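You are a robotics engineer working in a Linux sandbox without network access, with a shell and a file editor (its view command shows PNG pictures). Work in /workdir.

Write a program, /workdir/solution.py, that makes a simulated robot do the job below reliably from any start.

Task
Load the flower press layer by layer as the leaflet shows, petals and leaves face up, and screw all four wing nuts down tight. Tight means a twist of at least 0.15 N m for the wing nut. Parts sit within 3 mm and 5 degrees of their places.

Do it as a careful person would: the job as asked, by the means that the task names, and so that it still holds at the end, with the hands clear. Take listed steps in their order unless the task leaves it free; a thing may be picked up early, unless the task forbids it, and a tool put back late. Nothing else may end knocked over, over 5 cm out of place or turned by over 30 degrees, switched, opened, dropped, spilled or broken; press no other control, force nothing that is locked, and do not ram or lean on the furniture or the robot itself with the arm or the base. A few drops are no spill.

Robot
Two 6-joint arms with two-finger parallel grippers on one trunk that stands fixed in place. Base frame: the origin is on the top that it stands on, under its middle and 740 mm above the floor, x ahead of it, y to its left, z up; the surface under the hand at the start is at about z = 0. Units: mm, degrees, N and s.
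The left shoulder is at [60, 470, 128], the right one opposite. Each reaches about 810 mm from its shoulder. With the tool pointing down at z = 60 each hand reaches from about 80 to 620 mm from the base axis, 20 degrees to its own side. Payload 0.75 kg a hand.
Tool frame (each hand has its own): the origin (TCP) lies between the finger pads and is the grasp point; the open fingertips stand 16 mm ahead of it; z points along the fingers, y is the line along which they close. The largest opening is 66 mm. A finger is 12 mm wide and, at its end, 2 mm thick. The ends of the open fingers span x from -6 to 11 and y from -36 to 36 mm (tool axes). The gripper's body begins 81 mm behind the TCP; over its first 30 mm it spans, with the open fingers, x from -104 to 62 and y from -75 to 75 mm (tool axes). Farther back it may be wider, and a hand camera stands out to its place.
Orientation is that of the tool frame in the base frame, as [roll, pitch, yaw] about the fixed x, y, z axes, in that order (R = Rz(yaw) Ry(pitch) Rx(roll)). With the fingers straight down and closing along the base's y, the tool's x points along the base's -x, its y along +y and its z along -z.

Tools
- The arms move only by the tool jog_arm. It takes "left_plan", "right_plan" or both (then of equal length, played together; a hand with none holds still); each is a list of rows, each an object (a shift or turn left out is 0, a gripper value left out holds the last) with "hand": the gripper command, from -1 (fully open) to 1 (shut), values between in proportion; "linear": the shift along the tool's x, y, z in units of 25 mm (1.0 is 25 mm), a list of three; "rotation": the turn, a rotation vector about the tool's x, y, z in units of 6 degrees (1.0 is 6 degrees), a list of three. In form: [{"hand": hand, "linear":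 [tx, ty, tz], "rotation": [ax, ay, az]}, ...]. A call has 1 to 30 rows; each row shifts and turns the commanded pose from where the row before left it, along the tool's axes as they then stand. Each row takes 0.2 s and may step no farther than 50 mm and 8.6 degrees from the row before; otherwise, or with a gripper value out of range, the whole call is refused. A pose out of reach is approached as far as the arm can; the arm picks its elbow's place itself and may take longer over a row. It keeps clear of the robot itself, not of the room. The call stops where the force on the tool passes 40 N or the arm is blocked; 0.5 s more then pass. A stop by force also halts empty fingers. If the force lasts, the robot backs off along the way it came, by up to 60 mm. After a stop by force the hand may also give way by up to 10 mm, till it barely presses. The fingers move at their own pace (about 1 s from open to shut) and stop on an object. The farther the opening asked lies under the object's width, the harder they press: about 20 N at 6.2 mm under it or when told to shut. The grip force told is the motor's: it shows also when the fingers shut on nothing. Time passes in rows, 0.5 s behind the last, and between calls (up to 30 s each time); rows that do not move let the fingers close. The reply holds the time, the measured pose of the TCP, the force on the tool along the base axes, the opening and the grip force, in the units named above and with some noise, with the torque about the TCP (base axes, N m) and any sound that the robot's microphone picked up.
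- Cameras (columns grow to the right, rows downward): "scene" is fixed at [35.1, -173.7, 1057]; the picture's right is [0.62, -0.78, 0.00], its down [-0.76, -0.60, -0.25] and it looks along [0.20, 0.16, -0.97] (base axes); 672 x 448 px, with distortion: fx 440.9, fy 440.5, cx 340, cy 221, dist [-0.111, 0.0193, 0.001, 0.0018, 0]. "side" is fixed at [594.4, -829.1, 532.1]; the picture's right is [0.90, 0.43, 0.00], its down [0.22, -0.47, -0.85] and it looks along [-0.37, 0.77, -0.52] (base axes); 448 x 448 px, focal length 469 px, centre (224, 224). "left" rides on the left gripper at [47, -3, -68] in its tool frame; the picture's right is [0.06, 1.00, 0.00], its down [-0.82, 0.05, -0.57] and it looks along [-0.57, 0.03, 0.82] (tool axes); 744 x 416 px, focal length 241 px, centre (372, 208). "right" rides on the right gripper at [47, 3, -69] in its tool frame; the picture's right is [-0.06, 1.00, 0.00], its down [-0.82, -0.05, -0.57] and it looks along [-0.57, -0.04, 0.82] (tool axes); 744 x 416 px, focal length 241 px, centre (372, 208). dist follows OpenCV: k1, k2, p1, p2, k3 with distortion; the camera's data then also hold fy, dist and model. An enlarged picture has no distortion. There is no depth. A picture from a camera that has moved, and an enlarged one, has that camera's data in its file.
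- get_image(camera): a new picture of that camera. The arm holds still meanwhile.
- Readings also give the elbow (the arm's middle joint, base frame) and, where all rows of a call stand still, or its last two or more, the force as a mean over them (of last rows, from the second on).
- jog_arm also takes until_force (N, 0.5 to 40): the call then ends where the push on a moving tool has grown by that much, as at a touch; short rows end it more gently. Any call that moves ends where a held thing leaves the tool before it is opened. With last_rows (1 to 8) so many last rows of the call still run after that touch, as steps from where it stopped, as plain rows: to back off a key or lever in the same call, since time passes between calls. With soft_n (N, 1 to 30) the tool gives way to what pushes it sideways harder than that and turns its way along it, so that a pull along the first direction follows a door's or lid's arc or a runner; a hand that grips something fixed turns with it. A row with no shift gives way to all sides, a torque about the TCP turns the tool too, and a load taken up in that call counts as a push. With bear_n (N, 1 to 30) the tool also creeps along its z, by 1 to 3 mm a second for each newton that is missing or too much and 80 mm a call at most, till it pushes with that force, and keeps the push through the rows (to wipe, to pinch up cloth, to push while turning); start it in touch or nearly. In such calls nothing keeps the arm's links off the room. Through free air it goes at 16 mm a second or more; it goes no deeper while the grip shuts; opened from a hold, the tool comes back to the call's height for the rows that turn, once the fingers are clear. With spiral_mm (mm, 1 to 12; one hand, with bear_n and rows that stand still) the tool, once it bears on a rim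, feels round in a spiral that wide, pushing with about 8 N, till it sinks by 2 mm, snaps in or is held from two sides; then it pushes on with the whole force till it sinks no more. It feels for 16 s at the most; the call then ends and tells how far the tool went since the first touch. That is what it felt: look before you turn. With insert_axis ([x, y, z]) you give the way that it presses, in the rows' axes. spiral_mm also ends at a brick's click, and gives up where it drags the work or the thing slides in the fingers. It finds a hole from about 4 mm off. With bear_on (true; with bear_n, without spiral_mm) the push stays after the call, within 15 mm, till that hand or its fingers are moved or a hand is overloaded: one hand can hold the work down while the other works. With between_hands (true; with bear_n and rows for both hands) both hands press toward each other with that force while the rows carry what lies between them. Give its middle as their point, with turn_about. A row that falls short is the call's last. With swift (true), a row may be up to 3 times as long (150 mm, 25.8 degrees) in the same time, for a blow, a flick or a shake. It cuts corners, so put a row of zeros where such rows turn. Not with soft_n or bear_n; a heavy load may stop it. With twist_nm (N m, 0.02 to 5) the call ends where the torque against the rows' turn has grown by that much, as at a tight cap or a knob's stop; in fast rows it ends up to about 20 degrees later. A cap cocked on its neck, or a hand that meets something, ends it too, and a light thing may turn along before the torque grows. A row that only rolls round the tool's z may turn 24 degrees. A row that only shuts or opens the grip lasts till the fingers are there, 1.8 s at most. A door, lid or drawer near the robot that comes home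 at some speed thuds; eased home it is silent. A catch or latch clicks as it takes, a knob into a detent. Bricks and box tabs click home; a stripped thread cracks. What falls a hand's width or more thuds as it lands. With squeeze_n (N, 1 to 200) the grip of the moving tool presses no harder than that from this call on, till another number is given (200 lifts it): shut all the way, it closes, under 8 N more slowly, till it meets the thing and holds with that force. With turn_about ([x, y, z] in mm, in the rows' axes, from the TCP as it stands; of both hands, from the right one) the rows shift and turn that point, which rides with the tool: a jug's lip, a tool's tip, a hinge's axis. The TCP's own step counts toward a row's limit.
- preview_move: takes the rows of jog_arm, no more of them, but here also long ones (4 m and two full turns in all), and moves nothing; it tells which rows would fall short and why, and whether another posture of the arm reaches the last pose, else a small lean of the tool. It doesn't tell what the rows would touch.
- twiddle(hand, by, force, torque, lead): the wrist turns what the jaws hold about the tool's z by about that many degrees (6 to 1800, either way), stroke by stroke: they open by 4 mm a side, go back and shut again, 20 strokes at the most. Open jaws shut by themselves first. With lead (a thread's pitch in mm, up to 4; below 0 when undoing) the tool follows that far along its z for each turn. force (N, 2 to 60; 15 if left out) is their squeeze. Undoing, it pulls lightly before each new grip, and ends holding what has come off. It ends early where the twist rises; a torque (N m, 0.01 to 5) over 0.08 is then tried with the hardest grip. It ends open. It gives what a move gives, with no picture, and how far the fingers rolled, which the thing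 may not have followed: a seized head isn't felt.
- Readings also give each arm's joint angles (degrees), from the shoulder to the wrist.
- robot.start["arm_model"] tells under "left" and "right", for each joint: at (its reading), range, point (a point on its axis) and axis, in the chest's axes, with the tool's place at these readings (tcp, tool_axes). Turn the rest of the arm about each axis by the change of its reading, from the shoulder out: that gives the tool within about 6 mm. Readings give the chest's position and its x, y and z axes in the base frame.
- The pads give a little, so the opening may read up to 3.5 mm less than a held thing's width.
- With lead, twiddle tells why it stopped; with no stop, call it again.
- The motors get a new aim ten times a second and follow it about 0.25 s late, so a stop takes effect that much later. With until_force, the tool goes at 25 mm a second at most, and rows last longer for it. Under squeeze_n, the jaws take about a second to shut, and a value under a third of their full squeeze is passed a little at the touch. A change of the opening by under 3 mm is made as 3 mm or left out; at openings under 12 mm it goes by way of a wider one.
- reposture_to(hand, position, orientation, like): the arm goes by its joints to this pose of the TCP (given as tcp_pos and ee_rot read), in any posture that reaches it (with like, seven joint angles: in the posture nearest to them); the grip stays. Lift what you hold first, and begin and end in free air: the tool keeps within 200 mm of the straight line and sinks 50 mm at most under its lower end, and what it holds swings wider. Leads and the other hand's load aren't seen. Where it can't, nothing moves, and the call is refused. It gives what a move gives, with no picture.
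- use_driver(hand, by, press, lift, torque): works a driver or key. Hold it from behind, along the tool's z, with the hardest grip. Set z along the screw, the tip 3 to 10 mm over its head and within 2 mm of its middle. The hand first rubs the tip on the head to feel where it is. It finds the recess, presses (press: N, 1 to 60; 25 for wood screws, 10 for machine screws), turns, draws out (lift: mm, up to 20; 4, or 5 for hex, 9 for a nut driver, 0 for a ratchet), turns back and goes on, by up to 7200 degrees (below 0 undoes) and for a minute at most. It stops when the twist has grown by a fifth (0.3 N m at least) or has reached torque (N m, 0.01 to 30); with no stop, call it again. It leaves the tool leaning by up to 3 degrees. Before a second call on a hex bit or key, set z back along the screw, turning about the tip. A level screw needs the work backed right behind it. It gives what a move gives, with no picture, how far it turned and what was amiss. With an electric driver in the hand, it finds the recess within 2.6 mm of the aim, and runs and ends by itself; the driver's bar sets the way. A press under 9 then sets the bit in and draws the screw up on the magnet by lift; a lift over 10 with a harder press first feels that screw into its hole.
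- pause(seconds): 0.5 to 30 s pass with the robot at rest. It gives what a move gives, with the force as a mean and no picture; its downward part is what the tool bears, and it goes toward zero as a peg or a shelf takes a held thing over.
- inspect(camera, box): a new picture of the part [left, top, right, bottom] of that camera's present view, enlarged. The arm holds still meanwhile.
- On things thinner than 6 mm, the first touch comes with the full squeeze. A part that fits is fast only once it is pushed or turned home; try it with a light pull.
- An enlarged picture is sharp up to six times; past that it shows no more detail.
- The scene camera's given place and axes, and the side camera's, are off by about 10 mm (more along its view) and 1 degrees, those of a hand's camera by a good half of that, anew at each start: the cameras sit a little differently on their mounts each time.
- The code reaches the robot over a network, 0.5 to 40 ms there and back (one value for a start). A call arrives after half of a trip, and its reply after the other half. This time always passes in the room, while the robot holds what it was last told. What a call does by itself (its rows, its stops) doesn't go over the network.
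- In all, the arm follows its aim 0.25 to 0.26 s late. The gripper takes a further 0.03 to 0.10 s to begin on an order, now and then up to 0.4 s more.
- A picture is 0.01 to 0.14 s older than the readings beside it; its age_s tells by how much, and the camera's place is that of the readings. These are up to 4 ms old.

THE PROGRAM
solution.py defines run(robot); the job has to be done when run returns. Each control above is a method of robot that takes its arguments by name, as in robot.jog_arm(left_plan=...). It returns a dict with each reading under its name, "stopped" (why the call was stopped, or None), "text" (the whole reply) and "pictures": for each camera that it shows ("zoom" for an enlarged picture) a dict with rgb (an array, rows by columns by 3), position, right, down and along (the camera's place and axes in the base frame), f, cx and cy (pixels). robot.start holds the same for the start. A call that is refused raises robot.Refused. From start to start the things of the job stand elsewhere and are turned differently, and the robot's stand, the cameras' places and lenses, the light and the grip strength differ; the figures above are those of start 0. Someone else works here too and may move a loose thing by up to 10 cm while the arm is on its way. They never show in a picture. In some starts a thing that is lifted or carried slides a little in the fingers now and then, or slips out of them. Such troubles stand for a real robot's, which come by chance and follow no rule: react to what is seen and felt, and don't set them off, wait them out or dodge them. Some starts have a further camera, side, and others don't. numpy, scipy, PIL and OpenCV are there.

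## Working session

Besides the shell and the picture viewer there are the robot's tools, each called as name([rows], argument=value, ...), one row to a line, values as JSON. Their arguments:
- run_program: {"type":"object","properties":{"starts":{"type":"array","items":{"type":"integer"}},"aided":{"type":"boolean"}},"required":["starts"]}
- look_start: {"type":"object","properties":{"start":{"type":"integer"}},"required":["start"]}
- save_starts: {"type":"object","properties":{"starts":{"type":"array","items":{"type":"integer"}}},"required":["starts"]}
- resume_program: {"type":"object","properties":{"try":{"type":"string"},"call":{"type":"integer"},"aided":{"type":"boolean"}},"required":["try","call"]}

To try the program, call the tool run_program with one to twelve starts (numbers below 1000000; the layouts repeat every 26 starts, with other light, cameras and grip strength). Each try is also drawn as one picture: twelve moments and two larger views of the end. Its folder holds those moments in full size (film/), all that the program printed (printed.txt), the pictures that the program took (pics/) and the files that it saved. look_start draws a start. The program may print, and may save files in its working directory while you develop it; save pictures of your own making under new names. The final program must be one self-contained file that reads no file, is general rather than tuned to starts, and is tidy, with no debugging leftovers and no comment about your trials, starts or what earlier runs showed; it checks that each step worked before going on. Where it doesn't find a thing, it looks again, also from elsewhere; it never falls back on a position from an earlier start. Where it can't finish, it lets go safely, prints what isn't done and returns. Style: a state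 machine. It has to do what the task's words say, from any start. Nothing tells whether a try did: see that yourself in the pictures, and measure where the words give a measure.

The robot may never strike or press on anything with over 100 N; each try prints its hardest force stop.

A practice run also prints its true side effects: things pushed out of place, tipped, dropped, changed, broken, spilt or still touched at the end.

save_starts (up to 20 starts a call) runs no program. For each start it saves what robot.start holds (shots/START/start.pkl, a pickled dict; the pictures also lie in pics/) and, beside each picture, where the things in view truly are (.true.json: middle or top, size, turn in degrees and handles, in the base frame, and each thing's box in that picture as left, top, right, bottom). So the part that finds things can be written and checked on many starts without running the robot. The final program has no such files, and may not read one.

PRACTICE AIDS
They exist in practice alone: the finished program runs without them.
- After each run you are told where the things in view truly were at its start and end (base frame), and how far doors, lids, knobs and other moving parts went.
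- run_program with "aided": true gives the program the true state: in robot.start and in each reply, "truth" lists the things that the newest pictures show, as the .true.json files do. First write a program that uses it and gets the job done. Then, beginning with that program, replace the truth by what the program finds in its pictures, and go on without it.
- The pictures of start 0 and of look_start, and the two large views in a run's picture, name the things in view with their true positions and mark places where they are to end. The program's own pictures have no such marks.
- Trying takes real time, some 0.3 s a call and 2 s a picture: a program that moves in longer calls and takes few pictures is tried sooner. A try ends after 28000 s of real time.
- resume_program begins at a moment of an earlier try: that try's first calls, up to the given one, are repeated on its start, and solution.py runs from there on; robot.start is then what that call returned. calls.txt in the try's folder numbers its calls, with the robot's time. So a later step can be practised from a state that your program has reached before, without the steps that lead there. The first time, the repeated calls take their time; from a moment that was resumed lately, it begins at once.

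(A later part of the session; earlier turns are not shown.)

```bash
cd /workdir; cat src/a_geometry.py src/b_things.py src/c_shot.py src/d_kin.py
```

```text
import enum
import itertools
from collections import Counter
from typing import NamedTuple

import cv2
import numpy as np
from scipy.spatial import ConvexHull
from scipy.spatial.transform import Rotation

cv2.setNumThreads(1)

# ---------------------------------------------------------------------------
# Geometry. Poses are 4 x 4 matrices; lengths are in mm, angles in degrees.
# A twist is a shift followed by a rotation vector in radians.
# ---------------------------------------------------------------------------
UP = np.array([0.0, 0.0, 1.0])
DEG = np.pi / 180


def turn(axis, angle):
    """The pose that turns by an angle about the x (0), y (1) or z (2) axis."""
    c, s = np.cos(angle * DEG), np.sin(angle * DEG)
    i, j = (axis + 1) % 3, (axis + 2) % 3
    pose = np.eye(4)
    pose[i, i], pose[i, j], pose[j, i], pose[j, j] = c, -s, s, c
    return pose


def shift(x=0.0, y=0.0, z=0.0):
    pose = np.eye(4)
    pose[:3, 3] = x, y, z
    return pose


def level(x, y, z, yaw):
    """The pose of a thing that stands level."""
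    return shift(x, y, z) @ turn(2, yaw)


def inverse(pose):
    result = np.eye(4)
    result[:3, :3] = pose[:3, :3].T
    result[:3, 3] = -pose[:3, 3] @ pose[:3, :3]
    return result


def carry(pose, points):
    return np.asarray(points, float) @ pose[:3, :3].T + pose[:3, 3]


def from_twist(twist):
    pose = shift(*twist[:3])
    pose[:3, :3] = cv2.Rodrigues(np.array(twist[3:], float))[0]
    return pose


def to_twist(pose):
    return np.r_[pose[:3, 3], Rotation.from_matrix(pose[:3, :3]).as_rotvec()]


def adjoint(pose):
    """Takes twists from a frame's own axes to those in which its pose is given."""
    axes = pose[:3, :3]
    return np.block([[axes, np.cross(pose[:3, 3], axes.T).T], [np.zeros((3, 3)), axes]])


def yaw_of(pose):
    return bearing(pose[:2, 0])


def tilt_of(pose):
    return np.arccos(np.clip(pose[2, 2], -1, 1)) / DEG


def wrap(angle, period=360.0):
    return (angle + period / 2) % period - period / 2


def apart(a, b):
    """The horizontal distance between two poses or points."""
    a, b = (p[:2, 3] if np.ndim(p) == 2 else np.asarray(p)[:2] for p in (a, b))
    return np.hypot(*(a - b))


def bearing(vector):
    return np.arctan2(vector[1], vector[0]) / DEG


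def levelled(pose, height=0):
    """Takes the tilt out of a pose, leaving its point at a height in place."""
    return level(*(carry(pose, UP * height) - UP * height), yaw_of(pose))


def pointing_down(yaw, lean=0.0):
    """A tool orientation. The camera is on the side opposite to the yaw, and a
    positive lean takes the wrist to that side too."""
    return turn(2, yaw) @ turn(1, 180 - lean)


def rectangle(a, b):
    return np.array([(a, -b), (a, b), (-a, b), (-a, -b)], float)


def circle(radius, count=32):
    angles = np.arange(count) * 2 * np.pi / count
    return radius * np.c_[np.cos(angles), np.sin(angles)]


def at_height(outline, z):
    return np.c_[outline, np.full(len(outline), z)]


class Solid:
    """A convex body, given by its outlines at several heights."""

    def __init__(self, *layers, place=np.eye(4)):
        corners = carry(place, np.vstack([at_height(*layer) for layer in layers]))
        hull = ConvexHull(corners)
        self.corners = corners[hull.vertices]
        self.planes = np.unique(hull.equations.round(5), axis=0)

    def hides(self, eye, points, margin):
        """Tells for each point whether the body, grown by a margin, lies before it."""
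        near = self.planes[:, :3] @ eye + self.planes[:, 3] - margin
        far = points @ self.planes[:, :3].T + self.planes[:, 3] - margin
        crossing = near / np.where(near == far, 1e-9, near - far)
        enter = np.where((near > 0) & (far <= 0), crossing, 0).max(1)
        leave = np.where((near <= 0) & (far > 0), crossing, 1).min(1)
        return (enter < leave) & ~((near > 0) & (far > 0)).any(1)


def prism(outline, bottom, top, place=np.eye(4)):
    return Solid((outline, bottom), (outline, top), place=place)


class Shape:
    """What a camera sees of a thing: the outlines of its convex solids, and
    rims (outline, height), which show from above. Screens hide what lies
    behind them, but their own edges do not count."""

    def __init__(self, solids, rims=(), screens=()):
        self.solids, self.screens = solids, list(screens)
        self.rims = [at_height(*rim) for rim in rims]
        self.corners = np.vstack([solid.corners for solid in solids])

    def hides(self, eye, points, margin):
        return np.any([solid.hides(eye, points, margin) for solid in self.solids + self.screens], axis=0)


# ---------------------------------------------------------------------------
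# The parts of the press, each with its origin under its middle, and the hand
# ---------------------------------------------------------------------------
STUDS = rectangle(62, 28)[[0, 2, 1, 3]]
STUD_TOP = 73.3
BASE_TOP = 22.2
RACK_TOP = 16.0
PLANK = rectangle(75, 41)
SHEET = np.array([(73, -11), (73, 11), (54, 30), (-54, 30),
                  (-73, 11), (-73, -11), (-54, -30), (54, -30)], float)
WING = np.array([(6.3, 2.8), (11.2, 4.5), (16, 11.3), (16.35, 16.2), (14, 19), (9.2, 18), (5.1, 8.9)])
OPEN = 66.0
FINGERTIP = 16.0


def ring(radius, height, bevel=0.35, place=np.eye(4)):
    return Solid((circle(radius - bevel), 0), (circle(radius), bevel),
                 (circle(radius), height - bevel), (circle(radius - bevel), height), place=place)


def stud(place, bottom):
    return Solid((circle(3, 16), bottom), (circle(3, 16), STUD_TOP - 1.7), (circle(2.05, 16), STUD_TOP),
                 place=shift(*place))


def board_solids(bottom):
    knob = Solid((circle(8), 19.5), (circle(13), 24.5), (circle(13), 34.5), (circle(8.5), 38.5), place=shift(z=bottom))
    return [prism(PLANK, bottom, bottom + 12.7), knob]


def sheet(thickness):
    return Shape([prism(SHEET, 0, thickness)], [(SHEET, thickness)])


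class Kind(NamedTuple):
    """A kind of part: its height, how wide the hand opens for it and how hard it squeezes."""
    name: str
    shape: Shape
    height: float
    opening: float
    squeeze: float


CARD = Kind("card", sheet(3), 3, OPEN, 5)
PINK = Kind("pink blotter", sheet(2), 2, OPEN, 5)
GREEN = Kind("green blotter", sheet(2), 2, OPEN, 5)
WHITE = Kind("white blotter", sheet(2), 2, OPEN, 5)
PAD = Kind("pad", sheet(5), 5, OPEN, 5)
BOARD = Kind("top board", Shape(board_solids(0), [(PLANK, 12.7)]), 12.5, 50, 200)
COLLAR = Kind("collar", Shape([ring(9, 9)], [(circle(8.95), 8.7), (circle(4.5), 9)]), 9, 38, 12)
WINGS = [prism(WING, -1.45, 1.45, turn(2, side) @ turn(0, 90)) for side in (0, 180)]
NUT = Kind("wing nut", Shape([ring(7.05, 9.1)] + WINGS, [(circle(6.75), 9.1), (circle(3.9), 9.1)]), 19, 42, 12)
SHEETS = (CARD, PINK, GREEN, WHITE, PAD)
LEAFLET = (CARD, PINK, CARD, GREEN, CARD, WHITE, CARD, PAD, BOARD)
BASE = Shape([prism(PLANK, 0, 8.7), prism(PLANK, 8.7, BASE_TOP)] + [stud(place, BASE_TOP) for place in STUDS],
             [(PLANK, BASE_TOP)])

RADIUS = {COLLAR: 9, NUT: 7.05}
DROOP = 29.5  # degrees by which a lying nut may have tipped onto its wings


def lying(kind, x, droop):
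    """The pose of a collar or wing nut that lies on the table along the x axis."""
    tipped = shift(9.1) @ turn(1, droop) @ shift(-9.1)
    return shift(x) @ tipped @ shift(z=RADIUS[kind]) @ turn(2, 90) @ turn(0, 90)


class Part:
    """A loose part, and where it was last seen."""

    def __init__(self, kind, pose):
        self.kind, self.pose = kind, pose

    @property
    def shape(self):
        return self.kind.shape

    @property
    def lies(self):
        return tilt_of(self.pose) > 45

    @property
    def on_table(self):
        return self.kind not in SHEETS or self.pose[2, 3] < RACK_TOP - 3

    @property
    def droop(self):
        return DROOP if tilt_of(self.pose) > 90 + DROOP / 2 else 0

    @property
    def opening(self):
        return 45 if self.lies and self.kind is NUT else self.kind.opening

    @property
    def frame(self):
        """The frame that grips refer to: level, unless the part rests aslant."""
        if self.lies:
            return level(*self.pose[:2, 3], 0, bearing(self.pose[:2, 2]))
        return self.pose if self.kind in LEAFLET and tilt_of(self.pose) > 3 else levelled(self.pose)

    @property
    def grips(self):
        """The ways to grip the part, each with a bias against it."""
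        kind = self.kind
        if kind in LEAFLET:
            return [(2 * abs(lean), turn(2, flip) @ layer_grip(kind, lean)) for flip in (0, 180) for lean in (0, -12, 12)]
        if self.droop:
            return [(abs(lean + 14) / 4, side_grip(kind, yaw, lean if yaw == 0 else -lean))
                    for yaw in (0, 180) for lean in range(-28, 1, 7)]
        if self.lies:
            by_ends = 60 if kind is NUT else 37
            return [(0, tipping_grip(kind))] + [(abs(lean) / 4 + (by_ends if yaw % 180 else 15), side_grip(kind, yaw, lean))
                                                for yaw in range(0, 360, 90) for lean in (-28, -21, -14, -7, 0, 14, 28)]
        return [(lean and 12 + abs(lean) / 3, upright_grip(kind, yaw, lean))
                for yaw in range(0, 360, 15 if kind is COLLAR else 180) for lean in range(30, -31, -10)]


class Press:
    """The base and what is on it. Collars and nuts are kept by the number of their stud;
    loose nuts have been started but not yet run down."""

    def __init__(self, layers=(), pose=None):
        self.pose = pose
        self.layers, self.collars, self.nuts, self.loose = list(layers), set(), {}, []

    @property
    def wanted(self):
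        """The kind of part that goes on next, if there is one."""
        if BOARD not in self.layers:
            return LEAFLET[len(self.layers)]
        return COLLAR if len(self.collars) < 4 else NUT if len(self.nuts) < 4 else None

    @property
    def free_stud(self):
        """The number of the stud that the next collar or nut goes on."""
        return min(set(range(4)) - set(self.collars if self.wanted is COLLAR else self.nuts))

    @property
    def progress(self):
        return len(self.layers) + len(self.collars) + len(self.nuts)

    @property
    def top(self):
        return BASE_TOP + sum(kind.height - 0.15 for kind in self.layers)

    def stud(self, number):
        return self.pose @ shift(*STUDS[number])

    def add(self, number, pose):
        """The wanted collar or nut is on a stud."""
        if self.wanted is COLLAR:
            self.collars.add(number)
        else:
            self.nuts[number] = inverse(self.pose) @ pose
            self.loose.append(number)

    def remove(self, number):
        """A loose nut has come off."""
        del self.nuts[number]
        self.loose.remove(number)

    @property
    def shape(self):
        if not self.layers:
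            return BASE
        if BOARD not in self.layers:
            return Shape(BASE.solids, [(PLANK, BASE_TOP)], [prism(SHEET * [1.01, 1.03], BASE_TOP, self.top)])
        under = self.top - BOARD.height
        screens = [prism(SHEET, BASE_TOP, under)]
        screens += [ring(10, 9, place=shift(*STUDS[k], self.top)) for k in self.collars]
        screens += [ring(17, 26, place=shift(*STUDS[k], self.top + COLLAR.height)) for k in self.nuts]
        return Shape(BASE.solids[:2] + [stud(place, self.top) for place in STUDS] + board_solids(under),
                     [(PLANK, self.top)], screens)


def fingers(gap, with_roots=False):
    """The fingers in the tool's frame."""
    def section(back, front, inner, outer, side):
        return np.array([(x, side * (gap / 2 + y)) for x in (back, front) for y in (inner, outer)])

    solids = [Solid((section(-1.0, 8.8, 0, 1.8, side), FINGERTIP), (section(-17.7, 15.1, 4.3, 29.5, side), -30))
              for side in (1, -1)]
    if with_roots:
        solids += [prism(section(-30, 20, 6, 120, side), -58, -27) for side in (1, -1)]
    return Shape(solids)


def lattice(pitch, *sections):
    """Points that fill a body given by its sections (z, x from and to, y from and to)."""
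    def spaced(first, last):
        return np.linspace(first, last, 2 + int(np.max(np.abs(np.subtract(last, first))) // pitch))

    return np.array([(x, y, z) for first, last in zip(sections, sections[1:]) for z, *box in spaced(first, last)
                     for x in spaced(*box[:2]) for y in spaced(*box[2:])])


FINGER_POINTS = np.vstack([lattice(4.5, (16, -1, 9, 0, 2), (-5, -10, 12, 2, 15)),
                           lattice(9, (-5, -10, 12, 2, 15), (-30, -22, 18, 4, 30))])
HAND_POINTS = np.vstack([lattice(18, (-32, -22, 22, -62, 62), (-70, -22, 22, -62, 62)),
                         lattice(18, (-75, -30, 30, -75, 75), (-105, -30, 30, -75, 75)),
                         lattice(18, (-68, 35, 64, -15, 15), (-98, 35, 64, -15, 15)),
                         lattice(18, (-88, -122, -112, -24, 24), (-115, -137, -50, -24, 24), (-150, -100, -45, -24, 24)),
                         lattice(30, (-110, -40, 40, -40, 40), (-250, -40, 40, -40, 40))])


def finger_points(gap):
    return np.vstack([(FINGER_POINTS + [0, gap / 2, 0]) * [1, side, 1] for side in (1, -1)])


def pinch(height, yaw, lean, depth):
    """A grip whose fingertips reach a depth past a point above a part's origin."""
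    return shift(z=height) @ pointing_down(yaw, lean) @ shift(-4, 0, depth - FINGERTIP)


def layer_grip(kind, lean=0):
    """Sheets are taken by their long edges, the board by its knob."""
    return pinch(27, 90, lean - 12, 7) if kind is BOARD else pinch(kind.height / 2, 0, lean - 22, 3.5)


def side_grip(kind, yaw, lean):
    """A grip on a lying collar or nut, with the fingertips just clear of the table.
    Across its axis, a nut is taken by its wing tips."""
    along = 14 if kind is NUT and yaw % 180 == 0 else 4.5
    grip = shift(along, 0, RADIUS[kind]) @ pointing_down(yaw, lean) @ shift(-4 - lean / 14, 0, -10)
    lowest = carry(grip, finger_points(0))[:, 2].min()
    return grip @ shift(z=(lowest - 0.8) / np.cos(lean * DEG))


def body_grip(yaw, height, lean=0):
    """A grip on the body of an upright nut, with its wings between the fingers."""
    return shift(z=height + max(lean / 8, -lean / 24)) @ pointing_down(yaw, lean) @ shift(-1.5, 0, -FINGERTIP)


def upright_grip(kind, yaw, lean):
    return pinch(4.5, yaw, lean, 3) if kind is COLLAR else body_grip(yaw, 1.5, lean)


def grounded(tool, load):
    """A tool pose, raised or lowered till the lowest of some points (tool frame) is just over the table."""
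    return shift(z=0.5 - carry(tool, load)[:, 2].min()) @ tool


def tipping_grip(kind):
    """The grip from which the wrist can tip a lying part upright."""
    return side_grip(kind, 0, -28)


# ---------------------------------------------------------------------------
# Fitting a shape to the edges in a picture
# ---------------------------------------------------------------------------
class Shot:
    """A picture of a hand camera, with the joint readings at which it was taken."""

    def __init__(self, picture, joints, camera):
< truncated lines 405-438 >
...ORDER_REPLICATE)

    def top_view(self, corner, size, cell, z):
        """The colours on a level grid, and which of its cells are in plain view."""
        cells = np.indices(size).reshape(2, -1).T
        points = carry(inverse(self.camera), at_height(corner + cells * cell, z))
        return self.sample(self.pixels(points).reshape(*size, 2)), self.shows(points).reshape(size)

    def shows(self, points):
        """Tells which points, given in the camera's frame, are in plain view."""
        size = self.clear.shape
        pixels = np.rint(np.clip(self.pixels(points), 0, (size[1] - 1, size[0] - 1))).astype(int)
        return (points[:, 2] > 10) & (self.clear[pixels[:, 1], pixels[:, 0]] > 0)


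class Edges:
    """Points along the visible edges of a shape in a given view (its pose in
    the camera's frame), and how strong an edge the picture has across each."""

    def __init__(self, shot, shape, view, reach, warm):
        self.shot = shot
        eye = inverse(view)[:3, 3]
        loops = [solid.corners[cv2.convexHull(shot.pixels(carry(view, solid.corners)).astype(np.float32),
                                              returnPoints=False)[:, 0]] for solid in shape.solids]
        outer = sum(map(len, loops))
        loops += [rim for rim in shape.rims if eye[2] > rim[0, 2]]
        first, last = np.vstack(loops), np.vstack([np.roll(loop, -1, axis=0) for loop in loops])
        spans = shot.pixels(carry(view, last)) - shot.pixels(carry(view, first))
        lengths = np.linalg.norm(spans, axis=1) + 1e-9
        ends = np.cumsum(np.minimum(lengths, 2000))
        along = np.arange(1, ends[-1], max(4, ends[-1] / 700))
        piece = np.searchsorted(ends, along)
        part = (ends[piece] - along) / np.minimum(lengths, 2000)[piece]
        points = last[piece] + (first - last)[piece] * part[:, None]
        seen = shot.shows(carry(view, points))
        seen[seen] = ~shape.hides(eye, points[seen], -0.25)
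        if warm:
            seen &= piece < outer
        self.points, self.loops = points[seen], np.repeat(np.arange(len(loops)), list(map(len, loops)))[piece[seen]]
        tangents = (spans / lengths[:, None])[piece[seen]]
        self.normals = np.c_[tangents[:, 1], -tangents[:, 0]]
        self.start = shot.pixels(carry(view, self.points))
        if len(self.points) < 12:
            return
        self.step = max(0.5, reach / 40)
        self.offsets = np.arange(-reach, reach + 1e-6, self.step)
        across = self.start[:, None] + self.normals[:, None] * self.offsets[:, None]
        colours = sum(shot.sample(across + tangents[:, None] * k) for k in (-1.5, 0, 1.5)) / 3
        slope = np.gradient(colours, axis=1) / min(self.step, 1.5)
        strength = np.maximum(slope[..., 1] - slope[..., 0], 0) * 2 if warm else np.linalg.norm(slope, axis=2)
        self.strength = strength / (strength + 0.06)
        before, here, after = strength[:, :-2], strength[:, 1:-1], strength[:, 2:]
        self.peaks = np.where((here >= before) & (here > after) & (here > 0.012), self.strength[:, 1:-1], 0)
        self.places = self.offsets[1:-1] + self.step / 2 * np.clip(
            (before - after) / np.minimum(before - 2 * here + after, -1e-9), -1, 1)

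    def slopes(self, view):
        """How far each point moves across its edge for a twist of the shape."""
        points = carry(view, self.points)
        depth = points[:, 2:]
        pull = np.c_[self.normals / depth, -(self.normals * points[:, :2]).sum(1, keepdims=True) / depth ** 2]
        pull = self.shot.focal * pull @ view[:3, :3]
        return np.c_[pull, np.cross(self.points, pull)]

    def misses(self, view, doubt):
        """The way from each point to the likeliest edge, and that edge's strength."""
        moved = ((self.shot.pixels(carry(view, self.points)) - self.start) * self.normals).sum(1)
        ways = self.places - moved[:, None]
        likely = self.peaks * np.exp(-0.5 * (ways / doubt) ** 2)
        best = np.arange(len(ways)), likely.argmax(1)
        return ways[best], np.where(likely[best] > 1e-6, self.peaks[best], 0)

    def search(self, view, twists, blur):
        """The twist, out of many, that lays the points on the strongest edges."""
        size = 2 * int(blur / self.step) + 1
        strength = cv2.blur(cv2.dilate(self.peaks, np.ones((1, size))), (size, 1))
        index = np.rint((twists @ self.slopes(view).T - self.offsets[1]) / self.step).astype(int)
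        return twists[strength[np.arange(len(strength)), np.clip(index, 0, strength.shape[1] - 1)].mean(1).argmax()]


class Fit:
    """A shape's pose in a picture. The guess may be off by a slack (mm) along
    the table and by a slack_yaw about the vertical; beyond that, its doubt
    (mm along and across the table, degrees of tilt and of yaw) holds it. The
    score is the share of the edges found, in the direction where it is least."""

    def __init__(self, shot, shape, guess, slack=3.0, slack_yaw=3.0, doubt=(3, 1, 0.5, 3), warm=False):
        self.shot, self.score, self.count = shot, 0.0, 0
        self.view = self.guess = inverse(shot.camera) @ guess
        scale = shot.focal / max(self.view[2, 3], 30)
        size = np.linalg.norm(shape.corners[:, :2], axis=1).max()
        to_own = np.kron(np.eye(2), guess[:3, :3].T)
        spread = np.array(doubt)[[0, 0, 1, 2, 2, 3]] * [1, 1, 1, DEG, DEG, DEG]
        self.prior = to_own @ np.diag(spread ** -2.0) @ to_own.T
        if slack:
            swing = slack_yaw * DEG * size
            edges = Edges(shot, shape, self.view, (1.4 * slack + swing + 1) * scale, warm)
            if len(edges.points) < 12:
                return
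            pitch = max(slack / 8, 0.7 / scale)
            steps = np.arange(-slack, slack + pitch / 2, pitch)
            yaws = np.linspace(-slack_yaw, slack_yaw, 2 * min(int(swing / pitch), 6) + 1) if swing > pitch else [0]
            twists = np.array(list(itertools.product(steps, steps, [0], [0], [0], np.multiply(yaws, DEG)))) @ to_own.T
            self.view = self.guess = self.view @ from_twist(edges.search(self.view, twists, 0.6 * pitch * scale))
            self.refine(shape, max(3, (pitch + 0.4 * doubt[1] + 0.5 * spread[3] * size) * scale), warm)
        for width in (max(3, 0.7 * scale), 2):
            self.refine(shape, width, False)

    def refine(self, shape, width, warm):
        edges = Edges(self.shot, shape, self.view, 2.5 * width + 1, warm)
        self.score, self.count = 0.0, len(edges.points)
        if self.count < 12:
            return
        for doubt in np.geomspace(width, max(1, width / 4), 6):
            ways, strength = edges.misses(self.view, doubt)
            slopes = edges.slopes(self.view)
            weights = strength / (1 + (ways / doubt) ** 2) ** 2 / (3 * doubt ** 2)
            self.information = slopes.T @ (slopes * weights[:, None])
            pull = slopes.T @ (weights * ways) + self.prior @ to_twist(inverse(self.view) @ self.guess)
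            self.view = self.view @ from_twist(np.linalg.solve(self.information + self.prior, pull))
        ways, strength = edges.misses(self.view, 1.5)
        near = max(1.2, 0.25 * self.shot.focal / self.view[2, 3])
        self.hits = (abs(ways) < near) & (strength > 0.25)
        weights = (edges.normals @ circle(1, 16)[:8].T) ** 2
        self.score, self.edges = (self.hits @ weights / (weights.sum(0) + 1)).min(), edges

    def share(self, loops):
        """The share of the edges found on some of the shape's solids."""
        return self.hits[np.isin(self.edges.loops, loops)].sum() / (np.isin(self.edges.loops, loops).sum() + 1)

    @property
    def pose(self):
        return self.shot.camera @ self.view


# ---------------------------------------------------------------------------
# The arms' kinematics, and their calibration on the press base and the fingers
# ---------------------------------------------------------------------------
SHOULDERS = {"left": np.array([60, 470, 128.1]), "right": np.array([60, -470, 128.1])}
SENSES = {"left": np.array([-1, 1, 1, -1, 1, -1]), "right": np.ones(6)}
JOINT_AXES = (2, 1, 1, 0, 1, 0)
LINKS = (np.eye(4), shift(60, 0, 300) @ turn(1, -90), shift(300), np.eye(4), np.eye(4), shift(199.8) @ turn(1, 90))
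JOINT_LOW = {"left": np.array([-170, -20, 30, -130, 25, -166]), "right": np.array([-170, -40, 30, -130, 25, -166])}
JOINT_HIGH = np.array([170, 66, 156, 130, 122, 166])
EASY_LOW = np.array([-170, -15, 62, -60, 38, -150])
EASY_HIGH = np.array([170, 50, 146, 60, 108, 150])


def forward(side, joints):
    """The tool's pose, and the twist (base frame) that a degree of each joint gives."""
    pose = shift(*SHOULDERS[side])
    axes, points = np.empty((6, 3)), np.empty((6, 3))
    for k, (axis, sense, link) in enumerate(zip(JOINT_AXES, SENSES[side], LINKS)):
        axes[k], points[k] = pose[:3, axis] * sense * DEG, pose[:3, 3]
        pose = pose @ turn(axis, joints[k] * sense) @ link
    return pose, np.hstack([np.cross(points, axes), axes]).T


def backward(side, tool):
    """The joint angles for a tool pose, with the elbow up; None if it is too far."""
    wrist = tool[:3, 3] - 199.8 * tool[:3, 2] - SHOULDERS[side]
    upper, fore, far = np.hypot(60, 300), 300, np.linalg.norm(wrist)
    if not 50 < far < upper + fore:
        return None
    offset = np.arctan2(60, 300) / DEG
    waist = np.arctan2(wrist[1], wrist[0]) / DEG
    lift = np.arccos((upper ** 2 + far ** 2 - fore ** 2) / (2 * upper * far)) + np.arcsin(wrist[2] / far)
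    shoulder = 90 - lift / DEG - offset
    elbow = np.arccos((far ** 2 - upper ** 2 - fore ** 2) / (2 * upper * fore)) / DEG + offset
    rest = (turn(1, 90 - shoulder - elbow) @ turn(2, -waist) @ tool @ turn(1, -90))[:3, :3]
    roll = np.arctan2(rest[1, 0], -rest[2, 0]) / DEG
    pitch = np.arccos(np.clip(rest[0, 0], -1, 1)) / DEG
    twist = np.arctan2(rest[0, 1], rest[0, 2]) / DEG
    return np.array([waist, shoulder, elbow, roll, pitch, twist]) * SENSES[side]


def strain(joints):
    """How many degrees the joints are beyond the range in which the arm works well."""
    return np.maximum(np.maximum(EASY_LOW - joints, joints - EASY_HIGH), 0).sum()


class Body:
    """How an arm truly stands for its joint readings. The errors are those of
    the joints' zeros (6), of their sag (6), of the camera's mount (6) and of
    the arm's foot (3)."""

    SPREAD = np.r_[2, 2, 2, 5, 5, 5, 0.01, 0.4, 0.4, 0.6, 0.6, 0.01, 5, 5, 5, [0.6 * DEG] * 3, 1.5, 1.5, 1]

    def __init__(self, side, given_mount):
        self.side, self.given_mount = side, given_mount
        self.errors = np.zeros(21)

    @property
    def mount(self):
        return self.given_mount @ from_twist(self.errors[12:18])

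    def levers(self, joints):
        tool, twists = forward(self.side, joints)
        weight = carry(tool, [0, 0, -100])
        return -(twists[2] + np.cross(twists[3:].T, weight)[:, 2]) / DEG / 500

    def true_joints(self, joints):
        return joints + self.errors[:6] + self.errors[6:12] * self.levers(joints)

    def tool(self, joints):
        return shift(*self.errors[18:]) @ forward(self.side, self.true_joints(joints))[0]

    def joints(self, tool):
        """The readings at which the tool truly has this pose; None if it is too far."""
        true = backward(self.side, shift(*-self.errors[18:]) @ tool)
        if true is None:
            return None
        return 2 * true - self.errors[:6] - self.true_joints(true - self.errors[:6])

    def camera_slopes(self, joints):
        """The camera's pose, and its twist (base frame) for each of the errors."""
        twists = forward(self.side, self.true_joints(joints))[1]
        camera = self.tool(joints) @ self.mount
        return camera, np.hstack([twists, twists * self.levers(joints), adjoint(camera), np.eye(6)[:, :3]])


class Calibration:
    """Finds both arms' errors from views of the fingers and of the base."""

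    SHAKE = np.diag([0.25] * 3 + [0.08 * DEG] * 3) ** 2

    def __init__(self, bodies):
        self.bodies = bodies
        self.places = []
        self.views = []

    def new_place(self, pose):
        """The base stands somewhere new."""
        self.places.append(level(pose[0, 3], pose[1, 3], 0, yaw_of(pose)))
        self.solve()

    def count(self, body):
        """How many views of the base agree for an arm."""
        return sum(view[0] is body and view[4] is not None and misfit < 40
                   for view, misfit in zip(self.views, self.misfits))

    def gain(self, body, joints, distance):
        """How much a view of the base from there would tell."""
        slopes = np.zeros((6, len(self.covariance)))
        own = slopes[:, 21 * self.bodies.index(body):][:, :21]
        own[:] = adjoint(inverse(self.places[-1])) @ body.camera_slopes(joints)[1]
        slopes[[0, 1, 5], [-3, -2, -1]] = -1
        noise = self.SHAKE * (distance / 190) ** 2
        return np.linalg.slogdet(np.eye(6) + np.linalg.solve(noise, slopes @ self.covariance @ slopes.T))[1]

    def add(self, body, fit, of_base):
        there = adjoint(inverse(fit.view))
        noise = there @ self.SHAKE @ there.T * (1 if of_base else 0.2)
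        weight = np.linalg.solve(np.eye(6) + fit.information @ noise, fit.information)
        self.views.append((body, fit.shot.joints, fit.view, weight, len(self.places) - 1 if of_base else None))
        self.solve()

    def solve(self):
        size = 21 * len(self.bodies)
        stiffness = np.r_[np.tile(Body.SPREAD, len(self.bodies)) ** -2.0, np.full(3 * len(self.places), 1e-6)]
        for scale in (1e4, 300, 30, 15):
            normal = np.diag(stiffness)
            pull = -stiffness * np.concatenate([body.errors for body in self.bodies] + [np.zeros(3)] * len(self.places))
            self.misfits = []
            for body, joints, view, weight, place in self.views:
                slopes = np.zeros((6, len(stiffness)))
                own = slopes[:, 21 * self.bodies.index(body):][:, :21]
                if place is None:
                    miss = to_twist(body.mount @ view)
                    own[:, 12:18] = -adjoint(body.mount)
                else:
                    camera, twists = body.camera_slopes(joints)
                    miss = to_twist(inverse(self.places[place]) @ camera @ view)
                    own[:] = -adjoint(inverse(self.places[place])) @ twists
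                    slopes[[0, 1, 5], size + 3 * place + np.arange(3)] = 1
                self.misfits.append(miss @ weight @ miss)
                weighted = slopes.T @ weight / (1 + self.misfits[-1] / scale)
                normal += weighted @ slopes
                pull += weighted @ miss
            step = np.linalg.solve(normal, pull)
            for body, change in zip(self.bodies, step[:size].reshape(-1, 21)):
                body.errors += change
            for place, (x, y, yaw) in enumerate(step[size:].reshape(-1, 3)):
                self.places[place] = self.places[place] @ level(x, y, 0, yaw / DEG)
        self.covariance = np.linalg.inv(normal)
```

```bash
cd /workdir; head -45 src/c_shot.py; cat src/e_a_room.py src/e_b_arm.py
```

```text
# ---------------------------------------------------------------------------
# Fitting a shape to the edges in a picture
# ---------------------------------------------------------------------------
class Shot:
    """A picture of a hand camera, with the joint readings at which it was taken."""

    def __init__(self, picture, joints, camera):
        self.rgb = np.asarray(picture["rgb"])
        self.focal = picture["f"]
        self.middle = np.array([picture["cx"], picture["cy"]]) - 0.5
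        self.joints, self.camera = joints, camera
        self.colours = np.log(cv2.GaussianBlur(self.rgb.astype(np.float32), (0, 0), 0.8) + 12)
        self.clear = np.zeros(self.rgb.shape[:2], np.uint8)
        self.clear[3:-3, 3:-3] = 1

    def pixels(self, points):
        """Where points, given in the camera's frame, show."""
        return points[:, :2] / np.maximum(points[:, 2:], 1) * self.focal + self.middle

    def point(self, pixel, z):
        """The point at a height that shows at a pixel."""
        ray = self.camera[:3, :3] @ np.r_[(pixel - self.middle) / self.focal, 1]
        return self.camera[:3, 3] + ray * (z - self.camera[2, 3]) / min(ray[2], -0.3)

    def silhouette(self, shape, pose, margin=0):
        mask = np.zeros_like(self.clear)
        view = inverse(self.camera) @ pose
        for solid in shape.solids:
            hull = cv2.convexHull(np.rint(self.pixels(carry(view, solid.corners))).astype(np.int32))
            cv2.fillConvexPoly(mask, hull, 1)
            if margin:
                cv2.polylines(mask, [hull], True, 1, 2 * int(margin) + 1)
        return mask

    def cover(self, shape, pose, margin):
        """Leaves out what a thing in the foreground hides."""
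        self.clear &= 1 - self.silhouette(shape, pose, 2 + margin * self.focal / 100)

    def sample(self, pixels, image=None):
        return cv2.remap(self.colours if image is None else image, pixels.astype(np.float32), None,
                         cv2.INTER_LINEAR, borderMode=cv2.BORDER_REPLICATE)

    def top_view(self, corner, size, cell, z):


# ---------------------------------------------------------------------------
# A map of how high things stand on the table
# ---------------------------------------------------------------------------
MAST = np.array([-12.0, 0.0])
LEFT_WALL = 600


def off_mat(shot):
    """Tells which pixels show something else than the mat, the least red thing there is."""
    redness = shot.colours[..., 0] - shot.colours[..., 1]
    return (redness > np.percentile(redness[shot.clear > 0], 20) + 0.11).astype(np.uint8)


def disc(radius):
    return cv2.getStructuringElement(cv2.MORPH_ELLIPSE, (2 * radius + 1, 2 * radius + 1))


class Room:
    """The table is free where it has been seen bare. What else has been seen is
    taken to be as high as the rack, or to rise like the leaflet at the far side."""

    CORNER, SIZE, CELL = np.array([-150.0, -800.0]), (360, 640), 2.5
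    CLUTTER, UNSEEN, NEAR_SIDE, FAR_SIDE = 25, 90, 100, 480
    ROBOT = [(0, 0, 46, 36), (0, 0, 33, 76)] + [(60, y, *size) for y in (470, -470) for size in ((122, 12), (68, 200))]

    def __init__(self):
        self.x, self.y = self.CORNER[:, None, None] + np.indices(self.SIZE) * self.CELL
        self.forget()
        self.build()

    def forget(self):
        self.seen, self.bare = np.zeros(self.SIZE, bool), np.zeros(self.SIZE, bool)

    def carve(self, shot, things):
        """Learns from a picture; the table under and behind the known things is bare."""
        covered = off_mat(shot)
        for thing in things:
            covered &= 1 - shot.silhouette(thing.shape, thing.pose, shot.focal / 70)
        points = carry(inverse(shot.camera), np.c_[self.x.ravel(), self.y.ravel(), np.zeros(self.x.size)])
        seen = (shot.shows(points) & (points[:, 2] < 650)).reshape(self.SIZE)
        covered = shot.sample(shot.pixels(points).reshape(*self.SIZE, 2), covered.astype(np.float32)) > 0.5
        covered = cv2.morphologyEx((covered & seen).astype(np.uint8), cv2.MORPH_OPEN, disc(1))
        self.seen |= seen
        self.bare |= seen & (cv2.morphologyEx(covered, cv2.MORPH_CLOSE, disc(5)) == 0)

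    def build(self):
        low = self.seen | (self.x < self.NEAR_SIDE)
        heights = np.where(self.bare, 0, np.where(low, self.CLUTTER, self.UNSEEN)).astype(np.float32)
        for row in np.flatnonzero(self.x[:, 0] > self.FAR_SIDE):
            heights[row] = np.where(self.bare[row], 0, np.maximum(heights[row], heights[row - 1] + 1.5 * self.CELL))
        for x, y, radius, height in self.ROBOT:
            heights[(np.hypot(self.x - x, self.y - y) < radius) & ~self.bare] = height
        self.fixed = heights
        self.space = cv2.distanceTransform((heights == 0).astype(np.uint8), cv2.DIST_L2, 5) * self.CELL
        self.furnish([])

    def furnish(self, things):
        """Draws the things that the hand has to keep clear of."""
        heights = self.fixed.copy()
        solids = [carry(thing.pose, solid.corners) for thing in things
                  for solid in thing.shape.solids + thing.shape.screens]
        for corners in solids:
            layer = np.zeros(self.SIZE, np.float32)
            cv2.fillConvexPoly(layer, cv2.convexHull(np.fliplr(self.cells(corners)).astype(np.int32)), corners[:, 2].max())
            np.maximum(heights, layer, out=heights)
        self.tight, self.snug, self.wide = (cv2.dilate(heights, disc(cells)) for cells in (1, 3, 7))

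    def cells(self, points):
        return np.clip(np.rint((points[..., :2] - self.CORNER) / self.CELL).astype(int), 0, np.subtract(self.SIZE, 1))

    def at(self, grid, points):
        cells = self.cells(points)
        return grid[cells[..., 0], cells[..., 1]]

    def intrusion(self, points, margin):
        """How far points come into a margin over the things, or near the mast or the wall."""
        over = (3 * self.at(self.snug, points) + self.at(self.wide, points)) / 4 + margin - points[:, 2]
        beside = np.maximum(35 + margin - np.linalg.norm(points[:, :2] - MAST, axis=1), points[:, 1] - LEFT_WALL)
        return max(0, over.max(), beside.max())

    def crowding(self, points, floor):
        """How many finger points are in things that stand higher than a floor."""
        heights = self.at(self.tight, points)
        return ((heights > floor) & (heights + 1 > points[:, 2])).sum()


# ---------------------------------------------------------------------------
# Moving an arm and looking with its camera
# ---------------------------------------------------------------------------
class Trouble(Exception):
    """A step did not work."""


def camera_of(picture):
    pose = shift(*picture["position"])
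    pose[:3, :3] = Rotation.from_matrix(np.c_[picture["right"], picture["down"], picture["along"]]).as_matrix()
    return pose


def eased(count):
    """Shares of a way, row by row, that begin and end gently."""
    share = np.arange(1, count + 1) / count
    return share ** 2 * (3 - 2 * share)


class Arm:
    """One arm. Its aim is the joint angles last commanded. The joints trail the
    aim by a lag, which is steady as long as the tool keeps going down; so every
    exact move comes from above. Its load is the part that it carries, and its
    hold that part's pose in the tool's frame."""

    APPROACH = (0.6, 1, 1, 0.65, 0.35, 0.15, 0.04, 0, 0)
    USUAL_LAG = np.array([0, 0.5, 0, 0, 0.2, 0])

    def __init__(self, robot, side, room):
        self.robot, self.side, self.room = robot, side, room
        self.opening = OPEN
        self.load, self.hold, self.width = None, None, 0
        self.lag = self.USUAL_LAG
        self.read(robot.start)
        self.aim, self.aim_known = self.joints - self.lag, False
        picture = robot.get_image(camera=side)["pictures"][side]
        self.body = Body(side, inverse(forward(side, self.joints)[0]) @ camera_of(picture))
        self.lens = picture["f"], np.array([picture["cx"], picture["cy"]]), np.flip(picture["rgb"].shape[:2])

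    def read(self, reply):
        told = shift(*reply[self.side + "_tcp_pos"])
        told[:3, :3] = Rotation.from_euler("xyz", reply[self.side + "_ee_rot"], degrees=True).as_matrix()
        self.joints = backward(self.side, told)
        if self.joints is None:
            self.joints = np.delete(reply[self.side + "_joint angles"], 2)
        self.gap = reply[self.side + "_finger_gap"]
        self.force = np.array(reply[self.side + "_wrist_force"])
        self.torque = np.array(reply[self.side + "_torque"])

    @property
    def tool(self):
        return self.body.tool(self.joints)

    @property
    def goal(self):
        return self.body.tool(self.aim + self.lag)

    @property
    def carried(self):
        """The pose of the load."""
        return self.tool @ self.hold

    @property
    def holds(self):
        """Whether the fingers are still as far apart as when they took the load."""
        return self.load is not None and self.gap > max(5, self.width - 3)

    def solve(self, tool):
        """The readings for a tool pose; None where the arm cannot take it."""
        joints = self.body.joints(tool)
        if joints is None or (joints < JOINT_LOW[self.side]).any() or (joints > JOINT_HIGH).any():
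            return None
        return joints

    def effort(self, tool, gap=OPEN, floor=0):
        """How ill a tool pose suits the arm and the room; infinite if it is out of reach."""
        joints = self.solve(tool)
        if joints is None:
            return np.inf
        return (strain(joints) + 5 * self.room.intrusion(carry(tool, HAND_POINTS), 4)
                + 3 * self.room.crowding(carry(tool, finger_points(gap)), floor))

    def need(self, tool):
        joints = self.solve(tool)
        if joints is None:
            raise Trouble(f"the {self.side} arm cannot reach {np.rint(tool[:3, 3])}")
        return joints

    def over(self, tool, height):
        """A tool pose raised by a height, or by as much of it as the arm can."""
        tools = (shift(z=z) @ tool for z in np.linspace(height, 0, 5))
        return next((higher for higher in tools if self.solve(higher) is not None), tool)

    def send(self, aims, **options):
        """Plays joint aims, a row for each. Returns why the arm stopped short, or None."""
        rows = []
        for aim in aims:
            whole = to_twist(inverse(forward(self.side, self.aim)[0]) @ forward(self.side, aim)[0])
            only_roll = abs(aim - self.aim)[:5].max() < 1e-9
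            count = 1 + int(max(np.linalg.norm(whole[:3]) / 46, np.linalg.norm(whole[3:]) / DEG / (23 if only_roll else 8.2)))
            for joints in np.linspace(self.aim, aim, count + 1)[1:]:
                step = to_twist(inverse(forward(self.side, self.aim)[0]) @ forward(self.side, joints)[0])
                rows.append({"hand": float(1 - 2 * self.opening / OPEN), "linear": (step[:3] / 25).round(6).tolist(),
                             "rotation": (step[3:] / DEG / 6).round(6).tolist()})
                self.aim = joints
        for first in range(0, len(rows), 30):
            reply = self.robot.jog_arm(**{self.side + "_plan": rows[first:first + 30]}, **options)
            self.read(reply)
            if reply["stopped"] or abs(self.joints - self.aim).max() > 6:
                self.aim, self.aim_known = self.joints, False
                return reply["stopped"] or "the arm fell short"
        return None

    def play(self, aims):
        stopped = self.send(aims)
        if stopped:
            raise Trouble(stopped)

    def renew_aim(self):
        """A stop leaves the commanded pose uncertain; in free air it is set anew."""
        if not self.aim_known:
            told = forward(self.side, self.aim)[0]
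            try:
                self.read(self.robot.reposture_to(
                    hand=self.side, position=told[:3, 3].tolist(), like=np.insert(self.aim, 2, 0).tolist(),
                    orientation=Rotation.from_matrix(told[:3, :3]).as_euler("xyz", degrees=True).tolist()))
                self.aim_known = True
            except self.robot.Refused:
                pass

    def line(self, tool, pace):
        """Aims along a straight line to a tool pose, at about so many mm a row."""
        first = self.goal
        way, swing = tool[:3, 3] - first[:3, 3], to_twist(inverse(first) @ tool) * [0, 0, 0, 1, 1, 1]
        count = 3 + int(max(np.linalg.norm(way) / pace, np.linalg.norm(swing) / DEG / 5))
        aims = []
        for share in eased(count):
            joints = self.body.joints(shift(*way * share) @ first @ from_twist(swing * share))
            if joints is None or (joints < JOINT_LOW[self.side] - 7)[1:3].any():
                break
            aims.append(joints - self.lag)
        return aims or [self.aim]

    def rise(self, height, pace=25):
        """Lifts the tool straight up to a height, or as far as the arm allows."""
        if self.tool[2, 3] < height - 8:
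            self.play(self.line(shift(z=height + 8 - self.goal[2, 3]) @ self.goal, pace))
            self.renew_aim()

    def swing(self, joints, rest=0):
        """Goes by the joints, which bows the way upward and outward."""
        target = joints - self.lag
        poses = [forward(self.side, aim)[0] for aim in np.linspace(self.aim, target, 7)]
        steps = np.array([to_twist(inverse(a) @ b) for a, b in zip(poses, poses[1:])])
        count = 3 + int(6 * max(np.linalg.norm(steps[:, :3], axis=1).max() / 30,
                                np.linalg.norm(steps[:, 3:], axis=1).max() / DEG / 5.4))
        legs = 1 + count // 28
        for end in np.linspace(self.aim, target, legs + 1)[1:]:
            aims = self.aim + np.outer(eased(min(28, count // legs + 2 * (legs > 1))), end - self.aim)
            self.play(list(aims) + [end] * (rest if np.allclose(end, target) else 0))

    def raised(self, joints, height):
        """The joints with the tool at a height or above. Where the arm cannot take it
        straight up, it goes toward the middle of the arm's reach, or the arm tips back."""
        tool = self.body.tool(joints)
        lift, reach = height - tool[2, 3], apart(tool, SHOULDERS[self.side])
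        if lift <= 0:
            return joints
        inward = (tool[:3, 3] - SHOULDERS[self.side]) * [1, 1, 0] * (330 / reach - 1)
        options = (self.solve(shift(*UP * lift + inward * share) @ tool) for share in (0, 0.15, 0.3, 0.5))
        tipped = np.maximum(joints - [0, lift / reach / DEG, 0, 0, 0, 0], JOINT_LOW[self.side])
        return next((option for option in options if option is not None), tipped)

    def route(self, joints):
        """The lowest way to some joints on which hand and load are clear of all things."""
        points = [HAND_POINTS, finger_points(self.gap)[::3]]
        if self.load:
            corners = carry(self.hold, self.load.shape.corners)
            points += [np.linspace(corners, corners.mean(0), 4).reshape(-1, 3)]
        points, here = np.vstack(points), self.aim + self.lag
        hub = np.array([35, 0, 90, 0, 90, 0.0])
        hubs = [np.r_[hub[:5], roll] for roll in (here[5], joints[5])]
        best = np.inf, None
        for height, by_hub in itertools.product((40, 60, 80, 100, 120, 145, 170, 200, 240), (False, True)):
            detour = height / 20 + 12 * by_hub
            if detour < best[0]:
                stops = [self.raised(here, height), *hubs * by_hub, self.raised(joints, height)]
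                way = np.vstack([np.linspace(a, b, 2 + int(abs((b - a) * [3, 3, 3, 1, 1, 1]).max() / 7))
                                 for a, b in zip(stops, stops[1:])])
                risk = sum(self.room.intrusion(carry(self.body.tool(q), points), 28) for q in way)
                best = min(best, (detour + risk / 2, stops), key=lambda option: option[0])
        return best[1]

    def travel(self, tool):
        """Goes to a tool pose, over all things on the way, and comes to rest."""
        joints = self.need(tool)
        stops = self.route(joints)
        height = self.body.tool(stops[0])[2, 3]
        self.rise(height)
        self.renew_aim()
        self.lag = self.USUAL_LAG
        for stop in stops[int(self.tool[2, 3] > height - 15):]:
            if min(abs(stop - joints).max(), abs(stop - self.aim - self.lag).max()) > 0.5:
                self.swing(stop)
        self.swing(joints, rest=2)
        self.lag = (self.joints - self.aim) * [0, 1, 1, 0, 1, 0]

    def settle(self, tool, tolerance=0.7, tries=6):
        """Comes down to a tool pose again and again, learning the lag, till it is there."""
        joints = self.need(tool)
        above = self.solve(shift(z=32) @ tool)
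        lift = np.zeros(6) if above is None else above - joints
        lift[1] = min(lift[1], -2.5)
        for attempt in range(tries):
            self.play([joints - self.lag + lift * share for share in self.APPROACH])
            lag, miss = self.joints - self.aim, self.tool[:3, 3] - tool[:3, 3]
            if np.hypot(*miss[:2]) < tolerance and abs(miss[2]) < 3:
                break
            self.lag = self.lag + (lag - self.lag) * (0.5 if attempt else 0.8)
        self.lag = lag

    def lower(self, tool, pace=9, **options):
        """Goes on down to a tool pose. Returns why it stopped short, or None."""
        aims = self.line(tool, pace)
        return self.send(aims + aims[-1:], **options)

    def creep(self, tool, pace=9):
        """Like lower, but the last mm are made step by step, and only till the tool touches."""
        friction = max(self.force[2], 3)
        stopped = self.lower(shift(z=3) @ tool, pace)
        for _ in range(6):
            over = self.tool[2, 3] - tool[2, 3]
            if stopped or over < 0.6 or self.force[2] > friction + 3.5:
                break
            stopped = self.send(self.line(shift(z=-min(over, 1.5)) @ self.goal, pace)[-1:])
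        return stopped

    def ease(self):
        """Takes the downward push off the tool; the joints' friction keeps it in place."""
        for _ in range(3):
            self.play(self.line(shift(z=4) @ self.goal, 9)[-1:])
            if self.force[2] < 2.5:
                break

    def lift_off(self):
        """Rises a little by the shoulder alone; the fingers swerve when all joints turn back at once."""
        self.play([self.aim - [0, angle, 0, 0, 0, 0] for angle in (1, 2, 3)])

    def grip(self, opening, **options):
        self.opening = opening
        return self.send([self.aim], **options)

    def shoot(self, points=None, box=None):
        """A picture: the whole view, a box of it, or the part around some points."""
        focal, middle, size = self.lens
        if points is not None:
            seen = carry(inverse(self.tool @ self.body.mount), points)
            pixels = np.clip(seen[:, :2] / np.maximum(seen[:, 2:], 20) * focal + middle, 0, size)
            half = np.clip(max(np.ptp(pixels, axis=0) / size), 1 / 6, 1) * size / 2
            centre = np.clip((pixels.min(0) + pixels.max(0)) / 2, half, size - half)
            box = np.r_[centre - half, centre + half] if half[0] < 0.45 * size[0] else None
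        if box is None:
            picture = self.robot.get_image(camera=self.side)["pictures"][self.side]
        else:
            picture = self.robot.inspect(camera=self.side, box=[float(v) for v in box])["pictures"]["zoom"]
        shot = Shot(picture, self.joints, self.tool @ self.body.mount)
        shot.cover(fingers(self.gap, True), self.tool, 1)
        return shot

    def shoot_at(self, shape, pose, margin):
        """A picture of a thing and of a margin around it."""
        corners = carry(pose, shape.corners)
        return self.shoot(np.vstack([corners + offset for offset in at_height(rectangle(margin, margin), 0)]))

    def viewpoint(self, point, yaw, lean, distance):
        """The tool pose that has a point in the middle of the camera's free field."""
        tool = pointing_down(yaw, lean)
        return shift(*(point - carry(tool @ self.body.mount, np.array([0, -0.45, 0.893]) * distance))) @ tool
```

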